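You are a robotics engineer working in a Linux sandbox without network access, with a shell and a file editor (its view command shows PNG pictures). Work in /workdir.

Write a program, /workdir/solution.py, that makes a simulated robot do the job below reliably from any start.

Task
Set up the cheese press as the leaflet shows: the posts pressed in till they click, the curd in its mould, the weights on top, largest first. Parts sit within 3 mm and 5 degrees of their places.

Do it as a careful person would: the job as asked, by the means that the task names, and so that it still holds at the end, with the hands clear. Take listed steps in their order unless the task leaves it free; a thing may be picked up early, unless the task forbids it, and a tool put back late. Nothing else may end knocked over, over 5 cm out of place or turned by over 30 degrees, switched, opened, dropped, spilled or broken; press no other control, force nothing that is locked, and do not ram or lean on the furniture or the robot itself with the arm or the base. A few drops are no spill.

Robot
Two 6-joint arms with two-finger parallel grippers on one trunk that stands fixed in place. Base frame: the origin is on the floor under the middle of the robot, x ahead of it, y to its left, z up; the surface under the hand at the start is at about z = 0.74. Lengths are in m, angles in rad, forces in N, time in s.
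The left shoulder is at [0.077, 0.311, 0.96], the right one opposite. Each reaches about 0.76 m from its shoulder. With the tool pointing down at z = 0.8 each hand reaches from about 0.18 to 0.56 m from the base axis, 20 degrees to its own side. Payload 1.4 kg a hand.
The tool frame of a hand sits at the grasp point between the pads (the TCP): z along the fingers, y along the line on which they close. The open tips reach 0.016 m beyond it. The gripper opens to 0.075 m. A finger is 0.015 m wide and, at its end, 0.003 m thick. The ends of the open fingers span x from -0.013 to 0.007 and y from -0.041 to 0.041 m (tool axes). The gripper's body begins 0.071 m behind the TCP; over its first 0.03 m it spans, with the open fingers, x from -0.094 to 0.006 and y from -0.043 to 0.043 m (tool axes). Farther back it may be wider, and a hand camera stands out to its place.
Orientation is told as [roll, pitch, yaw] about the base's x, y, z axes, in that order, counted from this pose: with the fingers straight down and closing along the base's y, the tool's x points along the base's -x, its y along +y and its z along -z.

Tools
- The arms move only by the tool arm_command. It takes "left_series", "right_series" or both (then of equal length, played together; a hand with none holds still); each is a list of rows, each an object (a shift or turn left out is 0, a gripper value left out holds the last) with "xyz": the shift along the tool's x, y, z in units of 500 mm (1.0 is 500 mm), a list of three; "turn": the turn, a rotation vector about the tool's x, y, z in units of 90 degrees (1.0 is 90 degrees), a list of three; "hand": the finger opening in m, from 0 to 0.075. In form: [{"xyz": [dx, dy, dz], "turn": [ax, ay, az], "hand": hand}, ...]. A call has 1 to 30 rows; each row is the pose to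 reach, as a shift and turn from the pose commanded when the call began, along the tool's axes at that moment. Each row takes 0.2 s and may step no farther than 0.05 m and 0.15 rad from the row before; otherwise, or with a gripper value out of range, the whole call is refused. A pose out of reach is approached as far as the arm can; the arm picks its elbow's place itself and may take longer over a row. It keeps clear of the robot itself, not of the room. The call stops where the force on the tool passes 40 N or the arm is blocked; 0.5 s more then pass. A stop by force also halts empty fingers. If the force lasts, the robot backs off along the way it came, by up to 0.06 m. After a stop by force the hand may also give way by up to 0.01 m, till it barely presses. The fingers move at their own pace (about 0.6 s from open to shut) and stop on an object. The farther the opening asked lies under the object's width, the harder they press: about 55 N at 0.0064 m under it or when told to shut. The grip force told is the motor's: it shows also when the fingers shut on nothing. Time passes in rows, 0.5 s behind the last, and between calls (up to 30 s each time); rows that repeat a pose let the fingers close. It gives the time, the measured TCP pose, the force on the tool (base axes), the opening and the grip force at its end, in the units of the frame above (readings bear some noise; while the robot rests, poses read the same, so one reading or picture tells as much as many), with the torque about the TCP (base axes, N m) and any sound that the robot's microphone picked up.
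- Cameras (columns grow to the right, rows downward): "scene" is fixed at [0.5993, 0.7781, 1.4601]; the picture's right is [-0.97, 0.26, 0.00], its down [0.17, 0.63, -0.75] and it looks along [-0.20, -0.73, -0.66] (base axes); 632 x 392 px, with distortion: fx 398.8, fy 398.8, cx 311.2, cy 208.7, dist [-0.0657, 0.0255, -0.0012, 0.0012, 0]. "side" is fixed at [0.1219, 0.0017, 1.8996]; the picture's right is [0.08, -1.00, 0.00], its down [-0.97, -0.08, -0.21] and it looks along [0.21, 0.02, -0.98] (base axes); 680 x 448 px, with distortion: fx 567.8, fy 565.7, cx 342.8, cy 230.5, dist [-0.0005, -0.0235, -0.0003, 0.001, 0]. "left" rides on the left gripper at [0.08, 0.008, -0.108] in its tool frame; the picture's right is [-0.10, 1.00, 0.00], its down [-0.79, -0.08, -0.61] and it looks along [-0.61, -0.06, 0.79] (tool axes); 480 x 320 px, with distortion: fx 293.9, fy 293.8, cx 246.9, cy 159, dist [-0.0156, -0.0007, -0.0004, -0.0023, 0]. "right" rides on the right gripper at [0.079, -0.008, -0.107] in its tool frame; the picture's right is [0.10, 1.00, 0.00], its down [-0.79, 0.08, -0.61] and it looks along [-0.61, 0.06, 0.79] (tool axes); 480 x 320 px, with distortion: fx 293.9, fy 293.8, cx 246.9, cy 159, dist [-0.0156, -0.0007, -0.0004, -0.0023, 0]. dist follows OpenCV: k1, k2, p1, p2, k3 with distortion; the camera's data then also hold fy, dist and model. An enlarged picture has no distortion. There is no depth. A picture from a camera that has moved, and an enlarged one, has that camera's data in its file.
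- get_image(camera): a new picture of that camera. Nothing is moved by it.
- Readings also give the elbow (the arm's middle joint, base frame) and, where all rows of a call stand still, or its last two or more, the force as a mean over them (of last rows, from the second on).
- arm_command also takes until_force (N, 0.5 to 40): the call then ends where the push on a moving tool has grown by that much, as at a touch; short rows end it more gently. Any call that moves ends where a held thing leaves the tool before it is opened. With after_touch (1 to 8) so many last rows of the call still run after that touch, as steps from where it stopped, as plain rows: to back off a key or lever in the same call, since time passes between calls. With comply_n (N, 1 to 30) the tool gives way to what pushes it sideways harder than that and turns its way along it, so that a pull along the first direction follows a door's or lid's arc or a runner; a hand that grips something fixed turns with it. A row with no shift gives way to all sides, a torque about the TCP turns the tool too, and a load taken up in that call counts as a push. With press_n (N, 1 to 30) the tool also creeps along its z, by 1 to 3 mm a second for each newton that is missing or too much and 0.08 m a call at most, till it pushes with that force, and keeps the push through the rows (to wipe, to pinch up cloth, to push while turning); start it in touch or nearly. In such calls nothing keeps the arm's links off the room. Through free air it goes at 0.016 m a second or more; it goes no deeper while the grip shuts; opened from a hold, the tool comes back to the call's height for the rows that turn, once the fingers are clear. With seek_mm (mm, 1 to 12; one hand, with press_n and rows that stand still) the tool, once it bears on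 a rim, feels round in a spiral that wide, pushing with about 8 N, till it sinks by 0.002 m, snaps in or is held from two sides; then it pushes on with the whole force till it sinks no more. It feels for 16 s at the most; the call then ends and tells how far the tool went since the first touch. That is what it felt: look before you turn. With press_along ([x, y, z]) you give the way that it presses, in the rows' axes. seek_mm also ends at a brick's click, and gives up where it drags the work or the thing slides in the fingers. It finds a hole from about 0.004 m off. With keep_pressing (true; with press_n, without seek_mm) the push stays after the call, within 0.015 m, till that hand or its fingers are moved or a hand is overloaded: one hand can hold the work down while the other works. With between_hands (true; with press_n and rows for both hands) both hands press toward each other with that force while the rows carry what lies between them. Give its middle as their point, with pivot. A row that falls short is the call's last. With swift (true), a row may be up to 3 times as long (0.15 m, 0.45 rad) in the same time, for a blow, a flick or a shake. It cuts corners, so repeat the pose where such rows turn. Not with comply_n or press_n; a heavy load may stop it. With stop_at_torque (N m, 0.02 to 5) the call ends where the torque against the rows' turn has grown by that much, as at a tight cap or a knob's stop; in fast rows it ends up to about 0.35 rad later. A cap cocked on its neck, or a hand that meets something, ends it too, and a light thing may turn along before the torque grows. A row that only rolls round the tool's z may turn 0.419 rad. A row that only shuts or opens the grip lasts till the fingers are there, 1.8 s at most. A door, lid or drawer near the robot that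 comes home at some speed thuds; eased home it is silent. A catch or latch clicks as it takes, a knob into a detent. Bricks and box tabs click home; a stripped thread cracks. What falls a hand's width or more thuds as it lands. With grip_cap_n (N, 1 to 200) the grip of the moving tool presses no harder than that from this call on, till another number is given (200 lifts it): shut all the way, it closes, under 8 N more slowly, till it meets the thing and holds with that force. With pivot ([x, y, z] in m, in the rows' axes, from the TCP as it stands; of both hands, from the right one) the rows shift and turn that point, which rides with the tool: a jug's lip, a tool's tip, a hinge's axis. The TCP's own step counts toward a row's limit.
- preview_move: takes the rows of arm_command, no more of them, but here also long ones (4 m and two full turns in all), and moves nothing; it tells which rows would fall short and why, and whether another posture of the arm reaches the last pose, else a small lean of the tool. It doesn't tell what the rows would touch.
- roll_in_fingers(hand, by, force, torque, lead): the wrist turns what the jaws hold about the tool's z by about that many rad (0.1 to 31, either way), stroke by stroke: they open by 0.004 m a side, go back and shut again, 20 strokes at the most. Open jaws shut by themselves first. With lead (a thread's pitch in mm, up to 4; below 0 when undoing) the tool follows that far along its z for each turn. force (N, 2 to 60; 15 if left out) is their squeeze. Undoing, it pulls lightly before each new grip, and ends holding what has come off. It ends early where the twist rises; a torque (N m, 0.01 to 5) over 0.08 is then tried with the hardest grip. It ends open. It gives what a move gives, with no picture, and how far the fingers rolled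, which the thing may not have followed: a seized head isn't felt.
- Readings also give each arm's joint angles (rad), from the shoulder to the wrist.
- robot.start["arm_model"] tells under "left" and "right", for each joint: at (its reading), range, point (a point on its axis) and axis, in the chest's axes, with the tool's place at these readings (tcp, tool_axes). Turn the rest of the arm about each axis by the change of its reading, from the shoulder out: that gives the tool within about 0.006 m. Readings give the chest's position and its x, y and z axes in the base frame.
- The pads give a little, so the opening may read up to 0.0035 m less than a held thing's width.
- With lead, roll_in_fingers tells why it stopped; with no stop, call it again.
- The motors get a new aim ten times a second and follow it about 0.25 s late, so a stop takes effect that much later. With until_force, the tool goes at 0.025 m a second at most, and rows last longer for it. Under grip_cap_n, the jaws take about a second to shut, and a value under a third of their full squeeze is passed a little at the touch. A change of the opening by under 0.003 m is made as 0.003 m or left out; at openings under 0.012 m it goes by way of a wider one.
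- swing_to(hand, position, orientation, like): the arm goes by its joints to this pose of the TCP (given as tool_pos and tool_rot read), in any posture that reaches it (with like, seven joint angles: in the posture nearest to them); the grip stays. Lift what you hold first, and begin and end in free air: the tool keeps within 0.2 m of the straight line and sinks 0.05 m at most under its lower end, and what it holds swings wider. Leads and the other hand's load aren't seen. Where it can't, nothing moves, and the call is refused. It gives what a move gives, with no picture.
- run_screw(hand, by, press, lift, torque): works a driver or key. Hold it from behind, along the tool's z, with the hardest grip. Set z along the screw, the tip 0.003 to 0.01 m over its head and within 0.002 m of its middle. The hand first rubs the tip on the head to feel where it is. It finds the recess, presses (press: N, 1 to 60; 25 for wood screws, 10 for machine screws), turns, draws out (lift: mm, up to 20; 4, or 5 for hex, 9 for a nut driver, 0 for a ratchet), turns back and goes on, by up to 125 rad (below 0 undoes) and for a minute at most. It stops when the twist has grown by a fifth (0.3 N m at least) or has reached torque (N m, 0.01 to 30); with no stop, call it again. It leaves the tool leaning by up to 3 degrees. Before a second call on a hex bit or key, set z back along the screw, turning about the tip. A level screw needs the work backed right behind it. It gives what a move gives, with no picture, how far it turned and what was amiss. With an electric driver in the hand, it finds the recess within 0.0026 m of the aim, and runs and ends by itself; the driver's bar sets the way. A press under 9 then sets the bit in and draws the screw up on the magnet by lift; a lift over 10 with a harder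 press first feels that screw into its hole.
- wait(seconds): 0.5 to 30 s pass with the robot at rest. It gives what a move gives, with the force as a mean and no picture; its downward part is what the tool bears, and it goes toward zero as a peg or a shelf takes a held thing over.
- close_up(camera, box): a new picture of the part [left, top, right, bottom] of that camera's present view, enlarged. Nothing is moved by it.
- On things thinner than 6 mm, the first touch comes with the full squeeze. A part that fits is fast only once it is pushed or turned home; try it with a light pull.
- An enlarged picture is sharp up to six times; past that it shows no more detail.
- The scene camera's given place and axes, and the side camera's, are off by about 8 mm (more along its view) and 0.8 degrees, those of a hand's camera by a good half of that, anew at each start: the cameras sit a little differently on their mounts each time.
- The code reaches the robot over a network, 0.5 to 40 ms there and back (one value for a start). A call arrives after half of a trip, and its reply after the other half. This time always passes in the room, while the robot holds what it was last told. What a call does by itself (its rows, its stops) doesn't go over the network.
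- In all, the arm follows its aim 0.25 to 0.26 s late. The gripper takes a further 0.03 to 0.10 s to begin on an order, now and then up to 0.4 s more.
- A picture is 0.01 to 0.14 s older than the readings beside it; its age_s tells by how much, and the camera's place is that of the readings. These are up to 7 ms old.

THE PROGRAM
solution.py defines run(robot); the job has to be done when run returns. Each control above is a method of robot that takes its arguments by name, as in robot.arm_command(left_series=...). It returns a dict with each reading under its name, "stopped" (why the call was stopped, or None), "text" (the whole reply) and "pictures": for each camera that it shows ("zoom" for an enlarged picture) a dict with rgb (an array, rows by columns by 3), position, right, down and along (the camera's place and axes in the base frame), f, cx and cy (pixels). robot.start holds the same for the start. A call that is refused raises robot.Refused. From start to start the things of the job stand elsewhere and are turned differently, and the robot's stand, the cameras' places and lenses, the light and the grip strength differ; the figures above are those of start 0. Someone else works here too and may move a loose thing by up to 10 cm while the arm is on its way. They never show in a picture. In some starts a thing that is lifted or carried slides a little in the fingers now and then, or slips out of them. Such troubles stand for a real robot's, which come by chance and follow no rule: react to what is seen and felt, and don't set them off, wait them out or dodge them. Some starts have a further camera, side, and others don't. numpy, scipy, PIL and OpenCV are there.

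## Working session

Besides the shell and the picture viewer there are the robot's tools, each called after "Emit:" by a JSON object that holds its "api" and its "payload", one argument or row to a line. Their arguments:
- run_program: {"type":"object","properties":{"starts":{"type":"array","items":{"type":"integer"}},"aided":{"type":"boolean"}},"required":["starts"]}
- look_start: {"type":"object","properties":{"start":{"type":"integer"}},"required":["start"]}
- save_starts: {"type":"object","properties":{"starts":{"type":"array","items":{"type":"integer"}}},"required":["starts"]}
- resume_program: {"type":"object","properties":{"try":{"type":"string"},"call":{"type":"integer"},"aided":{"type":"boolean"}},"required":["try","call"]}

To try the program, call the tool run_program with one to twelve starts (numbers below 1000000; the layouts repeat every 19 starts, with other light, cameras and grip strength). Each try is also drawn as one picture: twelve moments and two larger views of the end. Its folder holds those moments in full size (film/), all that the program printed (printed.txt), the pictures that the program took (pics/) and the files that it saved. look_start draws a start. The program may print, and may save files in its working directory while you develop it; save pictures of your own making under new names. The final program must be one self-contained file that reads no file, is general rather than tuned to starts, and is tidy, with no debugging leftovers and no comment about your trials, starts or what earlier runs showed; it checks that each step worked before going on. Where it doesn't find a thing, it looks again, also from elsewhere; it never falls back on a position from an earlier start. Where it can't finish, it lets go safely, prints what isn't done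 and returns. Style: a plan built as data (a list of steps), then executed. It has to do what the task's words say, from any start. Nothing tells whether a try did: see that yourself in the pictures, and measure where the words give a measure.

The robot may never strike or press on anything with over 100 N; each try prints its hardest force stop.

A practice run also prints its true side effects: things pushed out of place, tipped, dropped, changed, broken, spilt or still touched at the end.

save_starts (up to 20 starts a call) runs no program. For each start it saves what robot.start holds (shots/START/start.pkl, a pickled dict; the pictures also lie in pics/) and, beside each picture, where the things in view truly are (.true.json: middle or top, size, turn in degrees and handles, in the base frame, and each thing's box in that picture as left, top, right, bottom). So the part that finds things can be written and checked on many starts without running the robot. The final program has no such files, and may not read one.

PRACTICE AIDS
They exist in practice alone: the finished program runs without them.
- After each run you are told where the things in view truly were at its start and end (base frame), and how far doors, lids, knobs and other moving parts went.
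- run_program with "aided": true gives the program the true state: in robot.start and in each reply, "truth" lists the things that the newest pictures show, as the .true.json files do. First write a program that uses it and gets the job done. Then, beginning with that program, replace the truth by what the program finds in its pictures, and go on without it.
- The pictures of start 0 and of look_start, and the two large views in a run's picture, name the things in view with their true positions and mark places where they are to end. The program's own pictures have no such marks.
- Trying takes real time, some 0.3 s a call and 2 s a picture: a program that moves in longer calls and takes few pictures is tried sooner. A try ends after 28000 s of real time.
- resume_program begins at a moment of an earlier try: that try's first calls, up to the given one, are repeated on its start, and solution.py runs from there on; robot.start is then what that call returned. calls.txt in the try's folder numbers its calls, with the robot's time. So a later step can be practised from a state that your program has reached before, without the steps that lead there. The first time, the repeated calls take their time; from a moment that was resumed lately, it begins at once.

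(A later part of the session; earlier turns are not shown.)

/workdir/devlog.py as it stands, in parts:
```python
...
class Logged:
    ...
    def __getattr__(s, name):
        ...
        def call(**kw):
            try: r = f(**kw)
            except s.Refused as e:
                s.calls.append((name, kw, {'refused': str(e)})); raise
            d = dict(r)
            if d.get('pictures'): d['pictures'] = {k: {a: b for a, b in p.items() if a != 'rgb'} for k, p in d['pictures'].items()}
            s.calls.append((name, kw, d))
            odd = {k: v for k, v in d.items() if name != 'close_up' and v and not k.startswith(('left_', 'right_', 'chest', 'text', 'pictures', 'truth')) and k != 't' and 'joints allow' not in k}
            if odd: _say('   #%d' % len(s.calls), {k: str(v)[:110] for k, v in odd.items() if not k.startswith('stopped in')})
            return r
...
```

```bash
cd /workdir; for d in runs/011_*; do cp solution.py $d/sol.py; done; sed -n '/Put post 1/,$p' runs/011_start62/notes.txt | cut -c1-210
```

```text
#289 ===== Put post 1
#289 grasp left score 0.85 tilt 35 h 110
#292 spot q 0.75 c 1.00 [ 2.9  1.6 -8.2] lean 0.6 z 741.7
#292 grasp left score 0.85 tilt 35 h 110
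#295 spot q 0.73 c 1.00 [ 3.4 -1.9  0.4] lean 0.7 z 742.1
#299 spot q 0.77 c 1.00 [ 0.6 -0.8  4.9] lean 1.2 z 747.0
#303 closed 13.0 mm 52.8 N
#306 grip q 0.86 [ 0.9  2.6 -5.7 -1.1  2.5  0.8] slid 0.5 open 13.0
#306 spin 0.8813001817230917
#310 meas 59/70 53/57 0/0 151/158 hand [-1.9  0.9  0.1] off [ 0.3 -2.2 49.9] lean 1.4
#315 settled [-0.1 -0.   0.6]
#317 meas 59/69 57/59 3/3 155/160 hand [-1.2 -0.3 -1.2] off [-1.1 -0.8 21.7] lean 0.6
#319 settled [-0.4  0.3 -1.7]
#321 meas 60/69 56/59 3/3 154/161 hand [ 0.1 -0.1  0.4] off [ 0.4 -0.7 24.9] lean 0.4
#322 down [ 0.8 -1.1 17.6] F [-0.1  0.   0.1]
#325 down [ 1.4 -1.1  0.9] F [ 1.5 -0.7  1.5]
#327 meas 53/68 39/46 26/27 156/162 hand [-0.1  0.4  0.4] off [ 0.2 -0.6  1. ] lean 0.7
#331 insp 50/68 53/62 0/0 159/164 hand [0.8 0.4 0.2] off [0.8 0.  0.7] lean 0.1
#331 ===== Press post 1
#331 grasp left score 0.86 tilt 30 h 110
#334 spot q 0.79 c 1.00 [-3.1  0.  -0.2] lean 2.1 z 757.1
#338 spot q 0.70 c 1.00 [-0.3  0.1 -0.2] lean 5.4 z 757.2
#343 closed 13.0 mm 53.4 N
#344 pressing [-2.9  2.1  1.5  0.   0.4 -0.1] W [ 1.5 -0.9  5.9  0.1  0.1  0. ] lag [-3. 18. 40. 17. -4.  2.] tau [-0.1  3.1  2.2  0.7 -0.1  0. ]
#345 pressing [-4.2  2.4  2.9  0.5  1.2 -0.2] W [-0.7  0.5 10.1  0.   0.  -0. ] lag [-3. 53. 45. 53. -5.  4.] tau [0.1 5.  2.9 0.4 0.  0. ]
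#346 pressing [-4.9  1.2  3.4  0.5  1.2 -0.2] W [-3.8  3.4 12.9  0.  -0.1  0. ] lag [-5. 80. 56. 77. -7.  5.] tau [-0.1  6.1  2.7 -0.3 -0.1  0. ]
#347 pressing [-3.2  1.3  3.8  0.2  1.2 -0.2] W [-2.1  2.8 16.2  0.  -0.1 -0. ] lag [ -2. 102.  68.  93. -15.   5.] tau [-0.4  7.9  4.1  0.3 -0.2  0.1]
   #348 {'heard': 'snap'}
#348 pressing [-7.2  3.3  5.4  0.7  1.6 -0.3] W [-2.3  2.3 17.1 -0.2 -0.3 -0. ] lag [ -4. 116.  75. 127. -19.   4.] tau [-0.1  8.7  4.8  0.8 -0.   0.1]
#351 ===== Put post 2
#351 grasp left score 0.85 tilt 35 h 110
#354 spot q 0.89 c 1.00 [ 5.2  1.4 -0.7] lean 2.6 z 749.2
#354 grasp left score 0.85 tilt 35 h 110
#357 spot q 0.90 c 1.00 [-0.4 -1.4  0.9] lean 2.3 z 750.2
#361 spot q 0.92 c 1.00 [2.  0.2 0. ] lean 2.4 z 750.2
#364 closed 12.7 mm 52.5 N
#367 spin 0.99660437324332
#371 meas 76/87 45/51 0/0 89/89 hand [-0.9  0.8  1. ] off [ 8.4 -2.1 54.2] lean 3.5
#376 settled [-0.6 -0.4 -0.1]
#378 meas 76/89 49/54 26/27 88/88 hand [-1.1  0.2 -1. ] off [ 0.1 -0.6 22.6] lean 1.0
#379 down [-0.8 -0.6 17.4] F [-1.9  0.6 -0.4]
#382 down [ 1.6 -0.6  0.9] F [-0.1  0.1  0.2]
#384 grip q 0.88 [ 5.2 -0.1 -2.9  0.1  3.8 -0. ] slid 0.5 open 12.7
#384 meas 76/86 36/41 37/37 88/88 hand [-0.4  0.7  0.3] off [-0.4  0.4  0.9] lean 0.3
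#388 insp 76/91 49/55 15/15 89/89 hand [ 0.2 -0.1 -0. ] off [0.1 0.4 0.8] lean 0.3
#388 ===== Press post 2
#388 grasp left score 0.86 tilt 20 h 110
#391 spot q 0.85 c 1.00 [-1.3  0.2 -0.4] lean 1.0 z 756.9
#397 spot q 0.91 c 1.00 [ 0.5 -1.8 -0.2] lean 0.6 z 756.7
#398 closed 12.7 mm 53.6 N
#399 pressing [ 0.3 -0.4  0.5  0.2  0.   0.1] W [ 2.4 -0.6  6.2  0.   0.1 -0. ] lag [-4. 34. 33. -8.  5.  3.] tau [-0.2  3.1  2.3  0.7 -0.   0. ]
   #400 {'heard': 'snap'}
#400 pressing [ 0.4 -0.6  2.3  0.2 -0.2 -0. ] W [-0.9  0.3 13.2 -0.1  0.1  0. ] lag [-5. 60. 50. -5.  6.  2.] tau [ 0.   6.1  3.2 -0.1  0.1 -0.1]
#403 ===== Put post 3
#403 grasp left score 0.85 tilt 35 h 110
#406 spot q 0.87 c 1.00 [ 4.8  2.8 -1.6] lean 2.8 z 748.4
#406 grasp left score 0.85 tilt 35 h 110
#409 spot q 0.90 c 1.00 [-0.7 -2.3  2.4] lean 2.1 z 750.8
#414 spot q 0.91 c 1.00 [ 1.7  0.8 -0.6] lean 2.4 z 750.2
#417 closed 12.7 mm 52.6 N
#420 spin 0.9960631155868283
#424 meas 80/92 59/61 27/29 92/94 hand [ 2.1  0.8 -0.7] off [ 8.6 -5.3 49. ] lean 3.6
#429 settled [ 0.  -0.4  1.1]
#431 grip q 0.86 [ 2.4  0.2 -1.3  0.1  1.7  0.1] slid 0.5 open 12.7
#431 meas 78/91 57/67 36/38 89/96 hand [ 0.2 -0.3  0.3] off [ 0.1  0.3 22.3] lean 0.3
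#433 down [-0. -0. 16.] F [-0.2  0.7 -0.1]
#435 down [-0.1  0.4 -0.1] F [-0.2  0.4  0.9]
#437 meas 76/92 44/50 50/52 91/95 hand [-0.  -0.8  0.6] off [-0.6 -0.5  0.7] lean 0.2
#441 insp 82/95 62/73 29/34 88/93 hand [-0.3 -0.5  0.2] off [-0.1 -0.   0.9] lean 0.1
#441 ===== Press post 3
#441 grasp left score 0.86 tilt 20 h 110
#444 spot q 0.83 c 1.00 [ 1.  -0.6  1. ] lean 1.3 z 758.5
#450 spot q 0.86 c 1.00 [-0.5 -1.3 -2.6] lean 1.6 z 755.8
#452 closed 12.7 mm 53.3 N
#453 pressing [-0.1 -0.2  0.4 -0.2 -0.2 -0.1] W [ 0.8 -0.9  4.9  0.1  0.  -0. ] lag [-3. 21. 32. -5.  1.  2.] tau [ 0.   2.1  1.6  0.4 -0.   0. ]
   #454 {'heard': 'snap'}
#454 pressing [-0.3 -0.3  2.2 -0.2 -0.  -0.2] W [ 0.4 -0.1 10.   0.   0.1 -0. ] lag [-3. 48. 40.  9. -1. -0.] tau [-0.1  4.1  2.7  0.2  0.   0. ]
#457 ===== Put post 4
#457 grasp left score 0.85 tilt 35 h 110
#460 spot q 0.83 c 1.00 [ 4.9  4.1 -3.5] lean 2.9 z 746.5
#460 grasp left score 0.83 tilt 40 h 110
#463 spot q 0.86 c 1.00 [ 0.6 -2.4  3.9] lean 0.3 z 750.3
#468 spot q 0.84 c 1.00 [-2.8  0.   0.9] lean 0.4 z 751.3
#472 closed 13.0 mm 52.9 N
#475 spin 0.9975000711574148
#479 grip q 0.84 [ 2.8 -0.7 -1.9  0.2  1.6 -0.1] slid 0.5 open 13.0
#479 meas 75/80 51/53 43/45 72/73 hand [ 1.6  0.9 -0.3] off [ 5.8  0.4 48.5] lean 0.6
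#482 settled [0.1 0.1 0.1]
#484 meas 68/81 47/55 73/78 68/70 hand [-0.7 -0.4 -0. ] off [-0.5 -1.4 23.1] lean 0.6
#487 settled [ 0.1 -0.3  0.6]
#489 meas 68/82 46/55 76/81 68/70 hand [-0.2 -1.1  0.3] off [-0.5 -0.8 22.4] lean 0.3
#490 down [ 0.3  0.2 17.5] F [ 1.1 -1.5  0.8]
#492 down [-0.  -0.2  0.6] F [ 0.2 -0.2  1.3]
#494 meas 69/81 31/39 104/114 68/69 hand [-0.5 -0.1 -0.5] off [-0.9 -0.   0.5] lean 0.2
#498 insp 69/79 50/58 54/59 66/68 hand [1.6 0.9 0.1] off [-0.2 -0.1  0.8] lean 0.4
#498 ===== Press post 4
#498 grasp left score 0.87 tilt 20 h 110
#501 spot q 0.77 c 1.00 [ 9.6 -3.5 -0.8] lean 8.1 z 757.2
#505 spot q 0.68 c 1.00 [-0.3 -0.1  1.4] lean 7.9 z 758.6
#510 closed 12.7 mm 53.3 N
#511 pressing [11.6 -4.8  1.9 -0.7 -1.8 -0.1] W [-2.6  1.2  3.5  0.  -0.1 -0. ] lag [ -3.  27.   3. -14.   1.   1.] tau [-0.   1.1  0.  -0.6 -0.   0. ]
#512 pressing [12.9 -5.   2.4 -1.1 -2.4  0. ] W [-3.9  1.7 10.3 -0.  -0.1 -0. ] lag [ -0.  52.  21. -46.  -1.  -0.] tau [ 0.   3.6  1.2 -0.9  0.   0. ]
#513 pressing [12.9 -5.8  2.7 -1.2 -2.6 -0.1] W [-4.4  1.9 16.8  0.  -0.1  0. ] lag [ -1.  73.  41. -82.  -3.  -2.] tau [-0.   6.   2.7 -0.9 -0.1 -0. ]
#514 pressing [12.9 -5.4  2.9 -1.2 -2.6  0. ] W [-5.5  3.2 21.1  0.1 -0.1 -0.1] lag [   1.   91.   58. -119.   -4.   -2.] tau [-0.2  7.5  3.3 -1.3 -0.2  0.1]
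#515 pressing [12.3 -4.8  3.1 -1.1 -2.2  0. ] W [-8.   3.6 25.7  0.  -0.2 -0.1] lag [   2.  111.   63. -144.   -6.   -3.] tau [ 0.   9.   3.7 -1.7 -0.1  0.1]
#516 pressing [13.4 -6.2  7.  -1.2 -2.6 -0.1] W [-8.7  2.7 29.7  0.  -0.1  0. ] lag [   1.  121.   67. -169.   -7.   -3.] tau [ 0.4 10.4  4.4 -1.8  0.1 -0.1]
#517 pressing [12.4 -4.7  8.9 -0.9 -2.3  0.1] W [-10.5   4.6  30.6   0.1  -0.1  -0. ] lag [   1.  135.   67. -189.   -5.   -2.] tau [ 0.  10.5  3.9 -2.4 -0.1  0. ]
#518 pressing [11.1 -3.9 10.6 -0.6 -2.   0.2] W [-10.5   4.1  34.3   0.1  -0.1  -0. ] lag [  -0.  151.   62. -203.    1.    1.] tau [ 0.2 11.9  4.8 -2.2  0.1 -0. ]
   #519 {'stopped': 'stopped in row 3 (left hand): the force on the tool passed its limit at 42 N (the readings are from after the ', 'stops so far': '1, the hardest at 42 N'}
   #520 {'stops so far': '1, the hardest at 42 N'}
   #521 {'stops so far': '1, the hardest at 42 N'}
#521 trouble it did not click
   #522 {'stops so far': '1, the hardest at 42 N'}
   #523 {'stops so far': '1, the hardest at 42 N'}
   #524 {'stops so far': '1, the hardest at 42 N'}
#524 grasp left score 0.87 tilt 20 h 110
   #525 {'stops so far': '1, the hardest at 42 N'}
   #526 {'stops so far': '1, the hardest at 42 N'}
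#527 spot q 0.81 c 1.00 [ 3.6 -0.2  2.3] lean 6.7 z 756.8
   #528 {'stops so far': '1, the hardest at 42 N'}
   #529 {'stops so far': '1, the hardest at 42 N'}
   #530 {'stops so far': '1, the hardest at 42 N'}
   #531 {'stops so far': '1, the hardest at 42 N'}
   #532 {'stops so far': '1, the hardest at 42 N'}
   #533 {'stops so far': '1, the hardest at 42 N'}
   #534 {'stops so far': '1, the hardest at 42 N'}
#535 spot q 0.74 c 1.00 [ 0.2 -1.   0.2] lean 5.1 z 756.8
   #536 {'stops so far': '1, the hardest at 42 N'}
   #537 {'stops so far': '1, the hardest at 42 N'}
#537 closed 13.0 mm 53.1 N
   #538 {'stops so far': '1, the hardest at 42 N'}
#538 pressing [ 4.9 -3.5  1.5 -0.7 -0.4 -0.2] W [-2.3  0.5  6.   0.  -0.1 -0. ] lag [-0. 16.  2. 29. -8. -1.] tau [ 0.2  2.1  0.9 -0.3  0.  -0. ]
   #539 {'stops so far': '1, the hardest at 42 N'}
#539 pressing [ 6.5 -4.   1.7 -1.  -1.2 -0.1] W [-4.1  2.6 10.5  0.  -0.1 -0. ] lag [-1. 41. 19. 12. -9.  1.] tau [-0.3  3.6  1.2 -0.9 -0.2  0.1]
   #540 {'stops so far': '1, the hardest at 42 N'}
#540 pressing [ 7.7 -3.8  2.  -1.2 -1.7  0.1] W [-4.6  2.2 16.1  0.1 -0.2  0. ] lag [  1.  60.  40. -12. -12.   3.] tau [-0.1  5.7  2.5 -0.9 -0.2  0. ]
   #541 {'stops so far': '1, the hardest at 42 N'}
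#541 pressing [ 7.  -3.7  2.3 -0.8 -1.4 -0.1] W [-7.4  3.4 21.1  0.  -0.2 -0. ] lag [ -0.  82.  46. -23. -13.   2.] tau [-0.   7.4  2.8 -1.4 -0.1  0.1]
   #542 {'stops so far': '1, the hardest at 42 N'}
#542 pressing [ 7.8 -3.7  2.2 -0.8 -1.8 -0.1] W [-4.2  1.2 26.   0.1 -0.   0. ] lag [ -2.  95.  62. -48. -12.   2.] tau [ 0.2  9.4  5.1 -0.7 -0.  -0. ]
   #543 {'stops so far': '1, the hardest at 42 N'}
#543 pressing [ 9.  -3.7  5.5 -0.9 -1.9 -0. ] W [-6.4  2.  27.6  0.1 -0.1  0. ] lag [ -1. 105.  67. -61. -13.   2.] tau [ 0.3  9.7  4.7 -1.2  0.  -0. ]
   #544 {'stops so far': '1, the hardest at 42 N'}
#544 pressing [ 9.4 -3.4  6.4 -0.9 -2.  -0. ] W [-6.4  2.3 30.6  0.1 -0.1 -0. ] lag [  1. 115.  75. -84. -13.   1.] tau [ 0.2 10.9  5.4 -1.2 -0.  -0. ]
   #545 {'stops so far': '1, the hardest at 42 N'}
#545 pressing [ 9.9 -3.2  7.  -0.8 -2.   0. ] W [-7.7  2.5 33.3  0.1 -0.1 -0. ] lag [   2.  127.   82. -107.  -12.    0.] tau [ 0.3 11.8  5.7 -1.4  0.1 -0. ]
   #546 {'stops so far': '1, the hardest at 42 N'}
#546 pressing [10.2 -3.1 10.6 -0.5 -2.1  0.1] W [-8.7  3.7 34.9  0.1 -0.1  0. ] lag [  -0.  135.   83. -120.   -7.    1.] tau [ 0.  12.2  5.5 -1.7 -0.  -0. ]
   #547 {'stops so far': '1, the hardest at 42 N'}
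#547 pressing [ 6.5 -1.3 19.6 -0.3 -1.7  0.1] W [-7.6  1.9 34.1  0.1 -0.2 -0. ] lag [  -0.  131.   78. -107.   -3.    1.] tau [ 0.5 12.1  5.9 -1.2  0.1 -0. ]
   #548 {'stops so far': '1, the hardest at 42 N'}
#548 pressing [ 5.9 -1.2 21.2 -0.2 -1.4  0. ] W [-8.1  2.2 36.1  0.1 -0.2  0. ] lag [  -0.  141.   80. -112.    1.   -1.] tau [ 0.5 12.8  6.2 -1.3  0.1 -0.1]
   #549 {'stopped': 'stopped in row 2 (left hand): the force on the tool passed its limit at 42 N (the readings are from after the ', 'stops so far': '2, the hardest at 42 N'}
   #550 {'stops so far': '2, the hardest at 42 N'}
   #551 {'stops so far': '2, the hardest at 42 N'}
#551 trouble it did not click
   #552 {'stops so far': '2, the hardest at 42 N'}
   #553 {'stops so far': '2, the hardest at 42 N'}
#553 grasp left score 0.86 tilt 20 h 110
   #554 {'stops so far': '2, the hardest at 42 N'}
   #555 {'stops so far': '2, the hardest at 42 N'}
#556 spot q 0.75 c 1.00 [-5.6  5.6 11.6] lean 5.2 z 755.8
   #557 {'stops so far': '2, the hardest at 42 N'}
   #558 {'stops so far': '2, the hardest at 42 N'}
   #559 {'stops so far': '2, the hardest at 42 N'}
   #560 {'stops so far': '2, the hardest at 42 N'}
#561 spot q 0.76 c 1.00 [ 1.4 -1.   2. ] lean 9.2 z 758.4
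   #562 {'stops so far': '2, the hardest at 42 N'}
   #563 {'stops so far': '2, the hardest at 42 N'}
   #564 {'stops so far': '2, the hardest at 42 N'}
   #565 {'stops so far': '2, the hardest at 42 N'}
#565 closed 13.0 mm 53.7 N
   #566 {'stops so far': '2, the hardest at 42 N'}
#566 pressing [13.8 -6.2  2.2 -1.1 -2.3  0.3] W [-1.4  0.   4.6 -0.  -0.1 -0. ] lag [  5.   9.  -6. -14.  -3.   2.] tau [ 0.2  1.7  0.8 -0.2  0.1 -0. ]
   #567 {'stops so far': '2, the hardest at 42 N'}
#567 pressing [14.2 -6.5  2.6 -1.3 -2.6  0.1] W [-7.2  3.2 12.2  0.1 -0.1  0. ] lag [  4.  36.  12. -49.  -4.   3.] tau [-0.   3.9  0.5 -1.8 -0.1 -0. ]
   #568 {'stops so far': '2, the hardest at 42 N'}
#568 pressing [14.3 -6.6  2.8 -1.3 -2.6  0.1] W [-4.   1.1 17.   0.1 -0.   0. ] lag [  4.  62.  24. -83.  -5.   5.] tau [ 0.2  6.   2.9 -0.9  0.1 -0.1]
   #569 {'stops so far': '2, the hardest at 42 N'}
#569 pressing [14.1 -6.3  2.9 -1.2 -2.6  0. ] W [-6.2  2.8 23.   0.1 -0.1  0.1] lag [   5.   83.   37. -119.   -6.    5.] tau [-0.1  8.1  3.5 -1.4 -0.1 -0.1]
   #570 {'stops so far': '2, the hardest at 42 N'}
#570 pressing [13.2 -5.5  3.3 -0.9 -2.3 -0.2] W [-8.   2.3 27.3  0.1 -0.1  0.1] lag [   4.  106.   36. -142.   -6.    2.] tau [ 0.4  9.6  4.2 -1.7  0.1 -0.1]
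   #571 {'stops so far': '2, the hardest at 42 N'}
#571 pressing [14.2 -5.7  9.1 -1.2 -2.8 -0.1] W [-8.6  3.9 27.7  0.2 -0.1  0. ] lag [   5.  112.   40. -164.   -8.    0.] tau [-0.1  9.6  3.7 -2.1 -0.2 -0. ]
   #572 {'stops so far': '2, the hardest at 42 N'}
#572 pressing [13.3 -4.4 11.  -0.9 -2.8 -0.1] W [-11.5   2.1  29.3   0.1  -0.2   0. ] lag [   5.  119.   51. -197.   -4.   -1.] tau [ 1.  10.1  3.5 -2.4  0.4 -0.1]
   #573 {'stopped': 'stopped in row 3 (left hand): the force on the tool passed its limit at 40 N (the readings are from after the ', 'heard': 'snap', 'stops so far': '3, the hardest at 42 N'}
   #574 {'stops so far': '3, the hardest at 42 N'}
   #575 {'stops so far': '3, the hardest at 42 N'}
#575 ===== Put plate
#575 grasp right score 0.90 tilt 35 h 75
   #576 {'stops so far': '3, the hardest at 42 N'}
   #577 {'stops so far': '3, the hardest at 42 N'}
#578 spot q 0.96 c 1.00 [ 0.1 -1.8  0.6] lean 0.3 z 752.5
#578 grasp right score 0.90 tilt 35 h 75
   #579 {'stops so far': '3, the hardest at 42 N'}
   #580 {'stops so far': '3, the hardest at 42 N'}
#581 spot q 0.96 c 1.00 [-0.1  0.6 -0.9] lean 0.3 z 751.6
   #582 {'stops so far': '3, the hardest at 42 N'}
   #583 {'stops so far': '3, the hardest at 42 N'}
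   #584 {'stops so far': '3, the hardest at 42 N'}
#585 spot q 0.96 c 1.00 [ 1.1 -0.7 -0.8] lean 0.2 z 750.8
   #586 {'stops so far': '3, the hardest at 42 N'}
   #587 {'stops so far': '3, the hardest at 42 N'}
#587 closed 13.4 mm 52.9 N
   #588 {'stops so far': '3, the hardest at 42 N'}
   #589 {'stops so far': '3, the hardest at 42 N'}
#590 spin 0.9724297786673124
   #591 {'stops so far': '3, the hardest at 42 N'}
   #592 {'stops so far': '3, the hardest at 42 N'}
#594 meas 185/198 163/173 0/0 36/39 hand [ 2.6 -0.6  0.3] off [-4.5 -3.6 52.7] lean 2.3
   #595 {'stops so far': '3, the hardest at 42 N'}
   #596 {'stops so far': '3, the hardest at 42 N'}
   #597 {'stops so far': '3, the hardest at 42 N'}
#597 settled [ 0.2  0.2 -0.1]
#599 meas 190/198 172/182 0/0 39/40 hand [-1.1  1.5 -0.4] off [-1.5  1.4 43.5] lean 0.6
   #600 {'stops so far': '3, the hardest at 42 N'}
   #601 {'stops so far': '3, the hardest at 42 N'}
   #602 {'stops so far': '3, the hardest at 42 N'}
   #603 {'stops so far': '3, the hardest at 42 N'}
   #604 {'stops so far': '3, the hardest at 42 N'}
#604 settled [-0.2 -0.2  0.9]
#606 meas 190/198 180/186 0/0 40/41 hand [ 0.3 -0.3  0.6] off [ 0.8  0.3 43.9] lean 0.3
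   #607 {'stops so far': '3, the hardest at 42 N'}
#607 down [ 0.4 -0.7 34.1] F [ 1.3  2.1 -2.4]
   #608 {'stops so far': '3, the hardest at 42 N'}
#608 down [-1.2  0.3 16.6] F [5.9 5.9 0.4]
   #609 {'stops so far': '3, the hardest at 42 N'}
   #610 {'stops so far': '3, the hardest at 42 N'}
#610 down [-0.2 -0.7  0.4] F [0.7 1.3 0.1]
#612 meas 143/161 175/192 0/0 29/30 hand [ 0.8 -0.2  0.2] off [ 0.5 -1.   0.9] lean 0.3
   #613 {'stops so far': '3, the hardest at 42 N'}
   #614 {'stops so far': '3, the hardest at 42 N'}
#616 insp 116/124 201/223 0/0 28/29 hand [-0.9  0.   0.4] off [ 0.3 -0.9  0.4] lean 0.2
#616 ===== Put large weight
#616 grasp right score 0.95 tilt 30 h 23
   #617 {'stops so far': '3, the hardest at 42 N'}
   #618 {'stops so far': '3, the hardest at 42 N'}
#619 spot q 0.91 c 0.50 [ 0.4 -0.4  0.4] lean 0.5 z 750.2
#619 grasp right score 0.95 tilt 30 h 23
   #620 {'stops so far': '3, the hardest at 42 N'}
   #621 {'stops so far': '3, the hardest at 42 N'}
#622 spot q 0.92 c 0.58 [ 1.8 -0.4 -1.8] lean 0.5 z 748.4
   #623 {'stops so far': '3, the hardest at 42 N'}
   #624 {'stops so far': '3, the hardest at 42 N'}
   #625 {'stops so far': '3, the hardest at 42 N'}
   #626 {'stops so far': '3, the hardest at 42 N'}
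#627 spot q 0.75 c 0.48 [-0.4  1.3 -0.2] lean 0.6 z 748.2
   #628 {'stops so far': '3, the hardest at 42 N'}
   #629 {'stops so far': '3, the hardest at 42 N'}
#629 closed 56.6 mm 52.8 N
   #630 {'stops so far': '3, the hardest at 42 N'}
   #631 {'stops so far': '3, the hardest at 42 N'}
   #632 {'stops so far': '3, the hardest at 42 N'}
#633 spin 0.9974158234423997
   #634 {'stops so far': '3, the hardest at 42 N'}
   #635 {'stops so far': '3, the hardest at 42 N'}
#637 meas 132/147 49/55 0/0 0/0 137/153 156/171 hand [ 1.2 -1.4  0.1] off [ -1.4  -3.4 109.5] lean 1.4
   #638 {'stops so far': '3, the hardest at 42 N'}
   #639 {'stops so far': '3, the hardest at 42 N'}
   #640 {'stops so far': '3, the hardest at 42 N'}
#640 settled [ 0.1  0.2 -0. ]
#642 meas 131/141 60/67 0/0 0/0 115/135 146/153 hand [ 1.2 -0.2 -0.5] off [ 1.3 -0.6 89.5] lean 0.4
   #643 {'stops so far': '3, the hardest at 42 N'}
   #644 {'stops so far': '3, the hardest at 42 N'}
   #645 {'stops so far': '3, the hardest at 42 N'}
#645 settled [-0.   0.1  0.6]
#647 meas 132/140 59/67 0/0 0/0 122/138 146/153 hand [-0.1 -0.   0.5] off [ 0.   0.1 89.7] lean 0.4
   #648 {'stops so far': '3, the hardest at 42 N'}
#648 down [-0.8  0.2 83.7] F [ 2.9  1.8 -3.1]
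   #649 {'stops so far': '3, the hardest at 42 N'}
#649 down [-0.5  1.  71.6] F [ 2.5  2.3 -3.3]
   #650 {'stops so far': '3, the hardest at 42 N'}
#650 down [-0.6  0.8 57. ] F [ 1.9  1.1 -3.5]
   #651 {'stops so far': '3, the hardest at 42 N'}
#651 down [-0.7  1.2 44.1] F [-3.  -4.1 -5.1]
   #652 {'stops so far': '3, the hardest at 42 N'}
   #653 {'stops so far': '3, the hardest at 42 N'}
#653 down [-0.1  1.  28.6] F [ 0.7  0.7 -3.7]
   #654 {'stops so far': '3, the hardest at 42 N'}
#654 down [-0.4  1.1 17. ] F [ 0.2  1.  -3.9]
   #655 {'stops so far': '3, the hardest at 42 N'}
   #656 {'stops so far': '3, the hardest at 42 N'}
#656 down [ 0.4  0.5 -0.5] F [ 0.   0.8 -2.8]
#658 meas 72/82 47/48 12/12 0/0 97/115 78/80 hand [-0.2  1.   0.3] off [-0.1  1.1  0.1] lean 0.1
   #659 {'stops so far': '3, the hardest at 42 N'}
   #660 {'stops so far': '3, the hardest at 42 N'}
#662 insp 96/106 72/79 0/0 0/0 147/164 113/118 hand [-0.2  1.   0.1] off [-0.2  1.  -0.7] lean 1.6
#662 ===== Put middle weight
#662 grasp right score 0.95 tilt 30 h 23
   #663 {'stops so far': '3, the hardest at 42 N'}
   #664 {'stops so far': '3, the hardest at 42 N'}
#665 spot q 0.85 c 0.39 [-0.  -1.4  2. ] lean 10.7 z 748.5
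#665 grasp right score 0.95 tilt 30 h 23
   #666 {'stops so far': '3, the hardest at 42 N'}
   #667 {'stops so far': '3, the hardest at 42 N'}
#668 spot q 0.88 c 0.42 [ 0.5  0.5 -2. ] lean 11.0 z 746.5
   #669 {'stops so far': '3, the hardest at 42 N'}
   #670 {'stops so far': '3, the hardest at 42 N'}
   #671 {'stops so far': '3, the hardest at 42 N'}
#672 spot q 0.82 c 0.39 [-0.9 -0.4 -1.7] lean 11.0 z 744.8
   #673 {'stops so far': '3, the hardest at 42 N'}
   #674 {'stops so far': '3, the hardest at 42 N'}
#674 closed 49.4 mm 52.8 N
   #675 {'stops so far': '3, the hardest at 42 N'}
   #676 {'stops so far': '3, the hardest at 42 N'}
   #677 {'stops so far': '3, the hardest at 42 N'}
#678 spin 0.99746344931981
   #679 {'stops so far': '3, the hardest at 42 N'}
   #680 {'stops so far': '3, the hardest at 42 N'}
#682 meas 117/125 43/49 0/0 0/0 135/148 126/133 hand [ 2.6 -1.1 -1.3] off [ 5.8 -2.3 81.1] lean 0.2
   #683 {'stops so far': '3, the hardest at 42 N'}
   #684 {'stops so far': '3, the hardest at 42 N'}
   #685 {'stops so far': '3, the hardest at 42 N'}
   #686 {'stops so far': '3, the hardest at 42 N'}
#686 settled [ 0.5  0.1 -0.2]
#688 meas 113/121 56/60 0/0 0/0 115/129 117/125 hand [-0.3  0.8  1.1] off [-0.6  0.6 65.1] lean 0.2
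   #689 {'stops so far': '3, the hardest at 42 N'}
#689 down [-0.8  0.1 55.6] F [ 2.6  2.6 -1.7]
   #690 {'stops so far': '3, the hardest at 42 N'}
#690 down [-1.1 -0.7 43.7] F [ 3.3  2.1 -1.7]
   #691 {'stops so far': '3, the hardest at 42 N'}
#691 down [-0.3 -0.6 30.7] F [ 4.4  3.7 -1.6]
   #692 {'stops so far': '3, the hardest at 42 N'}
   #693 {'stops so far': '3, the hardest at 42 N'}
#693 down [ 0.4 -0.  16.1] F [ 5.3  6.5 -1.8]
   #694 {'stops so far': '3, the hardest at 42 N'}
   #695 {'stops so far': '3, the hardest at 42 N'}
   #696 {'stops so far': '3, the hardest at 42 N'}
#696 down [0.2 0.3 0. ] F [-0.6 -0.9 -2.4]
#698 meas 70/86 51/56 7/7 0/0 112/130 74/76 hand [-0.9  0.4  0.3] off [-0.5  0.6  0.2] lean 0.6
   #699 {'stops so far': '3, the hardest at 42 N'}
   #700 {'stops so far': '3, the hardest at 42 N'}
#702 insp 98/115 69/81 0/0 0/0 102/119 90/92 hand [ 0.   0.8 -0. ] off [ 0.1  0.9 -0.2] lean 1.7
#702 ===== Put small weight
#702 grasp right score 0.95 tilt 30 h 23
   #703 {'stops so far': '3, the hardest at 42 N'}
   #704 {'stops so far': '3, the hardest at 42 N'}
#705 spot q 0.88 c 0.42 [-0.6 -1.3  2.4] lean 0.3 z 750.8
#705 grasp right score 0.95 tilt 30 h 23
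   #706 {'stops so far': '3, the hardest at 42 N'}
   #707 {'stops so far': '3, the hardest at 42 N'}
#708 spot q 0.92 c 0.39 [ 0.4 -0.4 -0.8] lean 0.2 z 750.0
   #709 {'stops so far': '3, the hardest at 42 N'}
   #710 {'stops so far': '3, the hardest at 42 N'}
   #711 {'stops so far': '3, the hardest at 42 N'}
#712 spot q 0.94 c 0.23 [-1.1 -0.9 -1. ] lean 0.4 z 749.0
   #713 {'stops so far': '3, the hardest at 42 N'}
   #714 {'stops so far': '3, the hardest at 42 N'}
#714 closed 40.8 mm 52.9 N
   #715 {'stops so far': '3, the hardest at 42 N'}
   #716 {'stops so far': '3, the hardest at 42 N'}
#717 spin 0.9973824477252213
   #718 {'stops so far': '3, the hardest at 42 N'}
   #719 {'stops so far': '3, the hardest at 42 N'}
#721 meas 107/108 45/48 0/0 1/1 126/139 115/122 hand [ 0.8 -0.9  0.3] off [-1.3 -4.2 57.5] lean 0.7
   #722 {'stops so far': '3, the hardest at 42 N'}
   #723 {'stops so far': '3, the hardest at 42 N'}
   #724 {'stops so far': '3, the hardest at 42 N'}
   #725 {'stops so far': '3, the hardest at 42 N'}
#725 settled [0.5 0.  1. ]
#727 meas 98/100 50/50 0/0 1/1 93/106 104/109 hand [ 0.8  0.  -0.5] off [ 0.1 -0.1 36.5] lean 0.5
   #728 {'stops so far': '3, the hardest at 42 N'}
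#728 down [-0.8 -0.3 28.1] F [-3.3 -3.4 -3.5]
   #729 {'stops so far': '3, the hardest at 42 N'}
#729 down [-0.   0.2 13.5] F [ 2.   2.9 -1.6]
   #730 {'stops so far': '3, the hardest at 42 N'}
#730 down [-0.3  0.4  0.3] F [ 2.8  2.1 -2.1]
#732 meas 56/73 42/51 3/3 1/2 93/106 91/93 hand [-0.  -0.5  0.1] off [0.2 0.2 0.5] lean 0.4
   #733 {'stops so far': '3, the hardest at 42 N'}
   #734 {'stops so far': '3, the hardest at 42 N'}
#736 insp 91/123 71/87 0/0 1/2 77/92 112/118 hand [-0.2  0.4  0.7] off [0.3 0.4 0.2] lean 0.3
   #737 {'stops so far': '3, the hardest at 42 N'}
   #738 {'stops so far': '3, the hardest at 42 N'}
```

View /workdir/runs/011_start62/film.png

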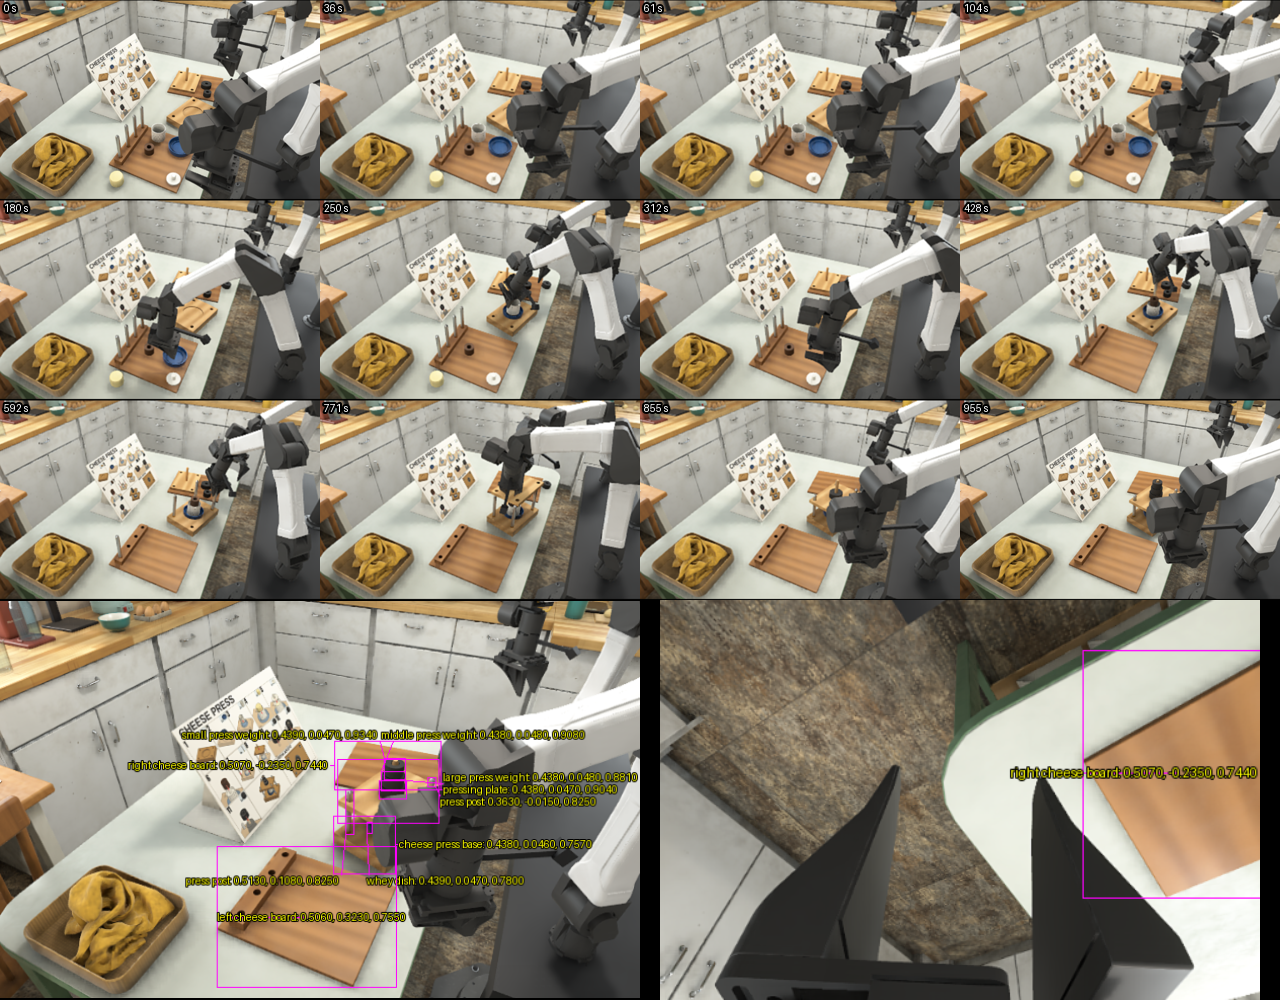

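```bash
cd /workdir; sed -i "s/and 'joints allow' not in k}/and 'joints allow' not in k and 'so far' not in k}/" devlog.py
n() { sed -n "/$2/,\$p" runs/011_start$1/notes.txt | grep -v "so far" | cut -c1-170 | head -$3; echo; }
n 57 "Put mould" 34; n 61 "Put curd" 14; n 59 "Put curd" 8;  n 59 "Put post 3" 12; n 62 "Put dish" 8
```

```text
#109 ===== Put mould
#109 grasp left score 0.96 tilt 25 h 46
#112 spot q 0.95 c 0.16 [-0.8  2.2  0.8] lean 0.6 z 750.7
#112 grasp left score 0.96 tilt 20 h 46
#115 spot q 0.43 c 0.03 [ 0.2 -0.5 -4.2] lean 0.2 z 746.5
#115 trouble it is not where it was
#116 grasp left score 0.96 tilt 20 h 46
#118 spot q 0.20 c 0.00 [-5.2 10.5 -5.2] lean 3.0 z 745.5
#124 searched mould
#124 grasp left score 0.92 tilt 40 h 46
#126 spot q 0.95 c 0.18 [ 0.7  0.5 -1.2] lean 0.4 z 748.2
#126 grasp left score 0.92 tilt 40 h 46
#129 spot q 0.93 c 0.19 [-5.6 -0.   4.1] lean 0.2 z 752.3
#133 spot q 0.86 c 0.16 [ 1.8  0.  -0. ] lean 0.1 z 752.3
#136 closed 57.5 mm 14.4 N
#139 spin 0.9956151477981453
#143 meas 135/148 98/102 69/72 196/204 88/109 137/161 hand [ 1.5 -0.4  0.2] off [ 2.6 -2.5 35.9] lean 0.9
#145 settled [ 0.1  0.4 -0.1]
#147 meas 120/150 97/110 97/110 205/216 159/181 152/162 hand [ 0.5 -1.1 -0.7] off [-0.4 -0.8 10.9] lean 0.1
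#150 down [ 0.7 -1.5  0.4] F [-1.1  0.5  1.5]
#152 meas 111/123 68/82 118/126 205/219 154/177 158/168 hand [-0.2 -0.9 -0.5] off [ 0.1 -0.8  0. ] lean 0.2
#156 insp 110/138 107/118 71/73 208/221 76/88 162/170 hand [-0.5  0.1  0. ] off [ 0.3 -1.4  0.3] lean 0.4
#156 ===== Put curd
#156 grasp left score 0.99 tilt 10 h 38
#159 spot q 0.87 c 0.35 [-0.2  1.3  1.2] lean 1.3 z 742.3
#159 grasp left score 0.99 tilt 10 h 38
#162 spot q 0.85 c 0.38 [-0.8 -0.7  1.1] lean 1.3 z 743.4
#166 spot q 0.86 c 0.29 [-0.5  0.4  0.5] lean 1.2 z 743.9
#167 closed 48.6 mm 6.0 N
#170 spin 0.8499371471678375
#175 meas 86/97 49/54 97/109 150/156 90/104 121/131 hand [ 0.4  0.7 -0.7] off [ 1.5 -1.1 76.4] lean 1.3
#178 settled [-0.3  0.2  0.8]
#180 meas 82/91 56/62 106/119 158/165 87/100 87/101 hand [ 0.3 -0.2 -0.2] off [ 0.3 -0.5 56.2] lean 0.6
#181 down [-0.6 -0.5 48. ] F [-0.3 -0.5  0. ]

#164 ===== Put curd
#164 grasp left score 0.99 tilt 10 h 38
#167 spot q 0.88 c 0.66 [ 3.4  1.2 -3.1] lean 1.2 z 742.5
#167 grasp left score 0.99 tilt 10 h 38
#170 spot q 0.87 c 0.64 [ 0.  -2.3  1.2] lean 1.3 z 743.7
#174 spot q 0.86 c 0.55 [-0.9 -0.1  0.2] lean 1.3 z 743.9
#175 closed 49.0 mm 2.2 N
#178 spin 0.8534295259688556
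#182 meas 91/101 43/54 87/95 151/151 95/104 107/121 hand [ 0.5  0.7 -0.5] off [-0.4 -1.5 81.5] lean 1.3
#187 settled [-0.3 -0.5  0.3]
#189 meas 85/96 45/55 95/104 165/167 89/99 85/100 hand [ 0.3  0.2 -0.6] off [ 0.4  1.  56.4] lean 0.6
#191 settled [-0.   0.4  1.1]
#193 meas 81/93 46/55 98/104 165/167 91/98 88/99 hand [-0.2 -0.7 -0.2] off [-0.4 -0.5 55.7] lean 0.2
#195 down [ 0.8 -0.5 50.6] F [ 0.9 -1.3 -0.2]

#156 ===== Put curd
#156 grasp left score 0.97 tilt 20 h 37
#159 spot q 0.87 c 0.77 [-2.6  1.8  2.9] lean 1.6 z 751.6
#159 grasp left score 0.97 tilt 20 h 37
#162 spot q 0.51 c 0.08 [ 0.8 -4.8 -0.7] lean 1.5 z 751.0
#162 trouble it is not where it was
#164 grasp left score 0.97 tilt 20 h 37
#166 spot q 0.22 c 0.03 [-1.9 -2.6 10.1] lean 8.0 z 761.9

#385 ===== Put post 3
#385 grasp left score 0.86 tilt 30 h 110
#388 spot q 0.86 c 1.00 [ 3.1  2.3 -1.9] lean 2.5 z 749.2
#388 grasp left score 0.85 tilt 35 h 110
#391 spot q 0.87 c 1.00 [-0.9  0.2  0. ] lean 2.2 z 749.2
#397 spot q 0.94 c 1.00 [ 2.6 -0.6  1.7] lean 2.1 z 751.0
#400 closed 12.6 mm 57.6 N
   #401 {'stopped': 'stopped in row 6 (left hand): the held thing left the tool; the commanded pose is now the measured one'}
#401 trouble it slipped out of the left hand
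#403 grasp left score 0.83 tilt 40 h 110
#405 spot q 0.65 c 1.00 [ -1.   -0.1 -12. ] lean 6.4 z 785.6
#405 grasp left score 0.83 tilt 40 h 110

#84 ===== Put dish
#84 grasp left score 0.87 tilt 5 h 27
#86 spot q 0.93 c 0.34 [-0.7 -1.5  4. ] lean 0.1 z 749.7
#86 grasp left score 0.87 tilt 5 h 27
#89 spot q 0.95 c 0.30 [0.7 3.5 0.2] lean 0.3 z 749.9
#93 spot q 0.48 c 0.26 [ 2.6 -1.6 -3.3] lean 0.3 z 746.6
#93 trouble it is not where it was
#95 grasp left score 0.87 tilt 5 h 27
```

```bash
cd /workdir; n() { sed -n "/$2/,\$p" runs/011_start$1/notes.txt | grep -v "so far" | cut -c1-170 | head -$3; echo; }
n 60 "Put post 1" 50; n 63 "Press post 1" 16; grep -h "closed 4[789]\|closed 5[01]" runs/011*/notes.txt
```

```text
#331 ===== Put post 1
#331 grasp left score 0.84 tilt 35 h 110
#334 spot q 0.78 c 1.00 [ 3.9  1.  -2.3] lean 3.7 z 747.8
#334 grasp left score 0.84 tilt 35 h 110
#337 spot q 0.82 c 1.00 [-3.2 -1.4  0.9] lean 2.1 z 748.6
#343 spot q 0.83 c 1.00 [0.8 1.5 0.7] lean 2.0 z 749.3
#348 closed 12.9 mm 49.9 N
#351 grip q 0.83 [ 3.3  0.2 -2.4 -0.1  2.6  0.1] slid 0.5 open 12.9
#351 spin 0.9955869840915016
#355 meas 55/56 25/60 0/0 119/127 hand [-0.4  0.7  0.5] off [-3.4 13.7 42.9] lean 6.6
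#361 settled [ 0.1 -0.3  0.8]
#363 grip q 0.82 [-3.1  0.   2.8 -0.  -1.8  0. ] slid 0.5 open 12.9
#363 meas 52/55 22/68 0/0 122/127 hand [-0.  -0.  -0.1] off [ 1.8 -2.7 22.1] lean 0.8
#369 settled [-0.2 -0.9  2.4]
#371 meas 52/55 27/69 0/0 122/129 hand [-0.6  0.1 -0.3] off [-1.9  2.  20.8] lean 1.0
#377 settled [1.4 0.2 1. ]
#379 meas 51/55 24/71 0/0 120/127 hand [-0.2  0.4  0.4] off [-0.2  0.4 22.1] lean 0.6
#380 down [ 0.2 -0.4 18.1] F [ 1.  -2.5  1.3]
#383 down [ 4.6 -9.   9.6] F [-1.1  0.2  2.7]
#384 wiggled [ 5.1 -9.   9.8] F [ 0.1 -1.3  5.2]
#385 wiggled [ 4.7 -9.4 10. ] F [ 1.5 -2.   5. ]
#387 grip q 0.87 [-2.1 -0.3  2.3  0.1 -1.4  0. ] slid 0.5 open 12.9
#387 meas 52/55 31/64 0/0 131/135 hand [-0.4 -0.4 -0.9] off [  5.1 -11.8   8.8] lean 3.0
#387 trouble it does not go into its place
#389 spin 0.9955272312642829
#393 meas 53/56 34/72 0/0 120/143 hand [-2.8  1.1  0.4] off [-3.5  2.6 42.8] lean 0.5
#399 settled [-0.4  1.1 -2.5]
#401 meas 51/55 30/77 0/0 120/136 hand [0.5 0.6 1.2] off [ 0.  -2.1 27. ] lean 0.4
#406 settled [-0.3 -0.3  0.7]
#408 meas 52/57 28/76 0/0 116/133 hand [ 0.2 -0.1 -0.2] off [ 1.5 -1.  22. ] lean 0.5
#409 settled [-0.2  0.5 -0.5]
#411 meas 50/56 35/77 0/0 122/139 hand [0.2 0.5 1.2] off [-0.3  2.1 24.6] lean 1.2
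#416 settled [-0.2 -0.1 -0.3]
#418 meas 50/56 28/76 0/0 118/133 hand [-0.4 -0.3 -0.6] off [ 0.2 -1.5 22.8] lean 0.2
#420 down [ 0.6 -3.5 18.4] F [ 0.  -1.5  0. ]
#423 down [ 4.5 -8.5 10.5] F [-0.3  0.6  4.3]
#424 wiggled [ 4.3 -8.7 10.7] F [ 1.2 -0.9  4.7]
#425 wiggled [ 4.2 -8.7 10.8] F [ 0.7 -0.6  4.8]
#427 meas 51/57 26/68 0/0 119/132 hand [ 0.5 -0.3 -0.4] off [ 5.1 -9.4 10.1] lean 2.2
#427 trouble it does not go into its place
#429 spin 0.9953377259546891
#433 meas 50/56 34/72 0/0 120/145 hand [-1.2  1.2  1.8] off [-2.8  4.6 41.3] lean 0.8
#435 settled [-0.3  0.1  1.6]
#437 grip q 0.84 [-3.  -0.2 -1.7  0.  -0.4 -0. ] slid 3.5 open 12.9
#437 meas 52/57 29/76 0/0 119/137 hand [0.5 0.5 1.5] off [ 1.3 -0.6 26.1] lean 0.2
#443 settled [-1.   1.5 -0.2]
#445 meas 52/57 27/77 0/0 119/132 hand [-0.4 -0.1  0.2] off [ 1.  -2.6 22.7] lean 1.3
#451 settled [ 0.4 -0.8  0.1]
#453 meas 41/47 35/80 0/0 132/148 hand [-0.9 -0.3  0.4] off [-4.4  4.7 24. ] lean 2.5
#457 settled [-0.1  0.2  0. ]

#299 ===== Press post 1
#299 grasp left score 0.81 tilt 50 h 110
#302 spot q 0.80 c 1.00 [-2.5  1.1 -0.7] lean 1.2 z 757.2
#306 spot q 0.92 c 1.00 [-0.5 -2.5 -0.7] lean 3.4 z 756.7
#310 closed 12.8 mm 57.0 N
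#311 pressing [-3.4  1.7  2.3  0.1  1.1  0. ] W [ 0.7 -0.8  6.2  0.1  0.1  0. ] lag [ 0. 45.  8. 63. -7.  7.] tau [ 0.1  3.7  2.6  1.  -0.   0. ]
#312 pressing [-4.3  3.7  3.9  0.6  1.1 -0. ] W [-0.4  0.5  9.3  0.1  0.1 -0. ] lag [  0.  73.  40. 101.  -5.   5.] tau [-0.1  5.5  3.4  1.2 -0.   0.1]
#315 trouble it did not click
#318 grasp left score 0.82 tilt 45 h 110
#321 spot q 0.76 c 1.00 [-1.4  3.3  1.6] lean 5.7 z 758.2
#327 spot q 0.94 c 1.00 [-2.4  0.8 -0.7] lean 1.4 z 757.2
#331 closed 12.8 mm 57.1 N
#332 pressing [-3.4  3.   2.3  0.4  0.3 -0. ] W [-2.1  1.9  6.5  0.2  0.2  0. ] lag [-0. 33. 31. 26.  0. -0.] tau [-0.2  3.5  1.7  0.1 -0.1  0.1]
#333 pressing [-6.5  7.7  3.9  1.3  1.5  0.1] W [ 0.4 -0.7 12.4  0.2  0.2 -0. ] lag [ 4. 65. 46. 88. -2. -1.] tau [0.2 7.5 4.8 1.6 0.1 0. ]
#336 trouble it did not click
#339 grasp left score 0.82 tilt 45 h 110

#167 closed 48.6 mm 6.0 N
#185 closed 48.3 mm 6.3 N
#188 closed 48.4 mm 5.5 N
#175 closed 49.0 mm 2.2 N
#198 closed 48.7 mm 6.1 N
#674 closed 49.4 mm 52.8 N
#163 closed 48.7 mm 6.9 N
```

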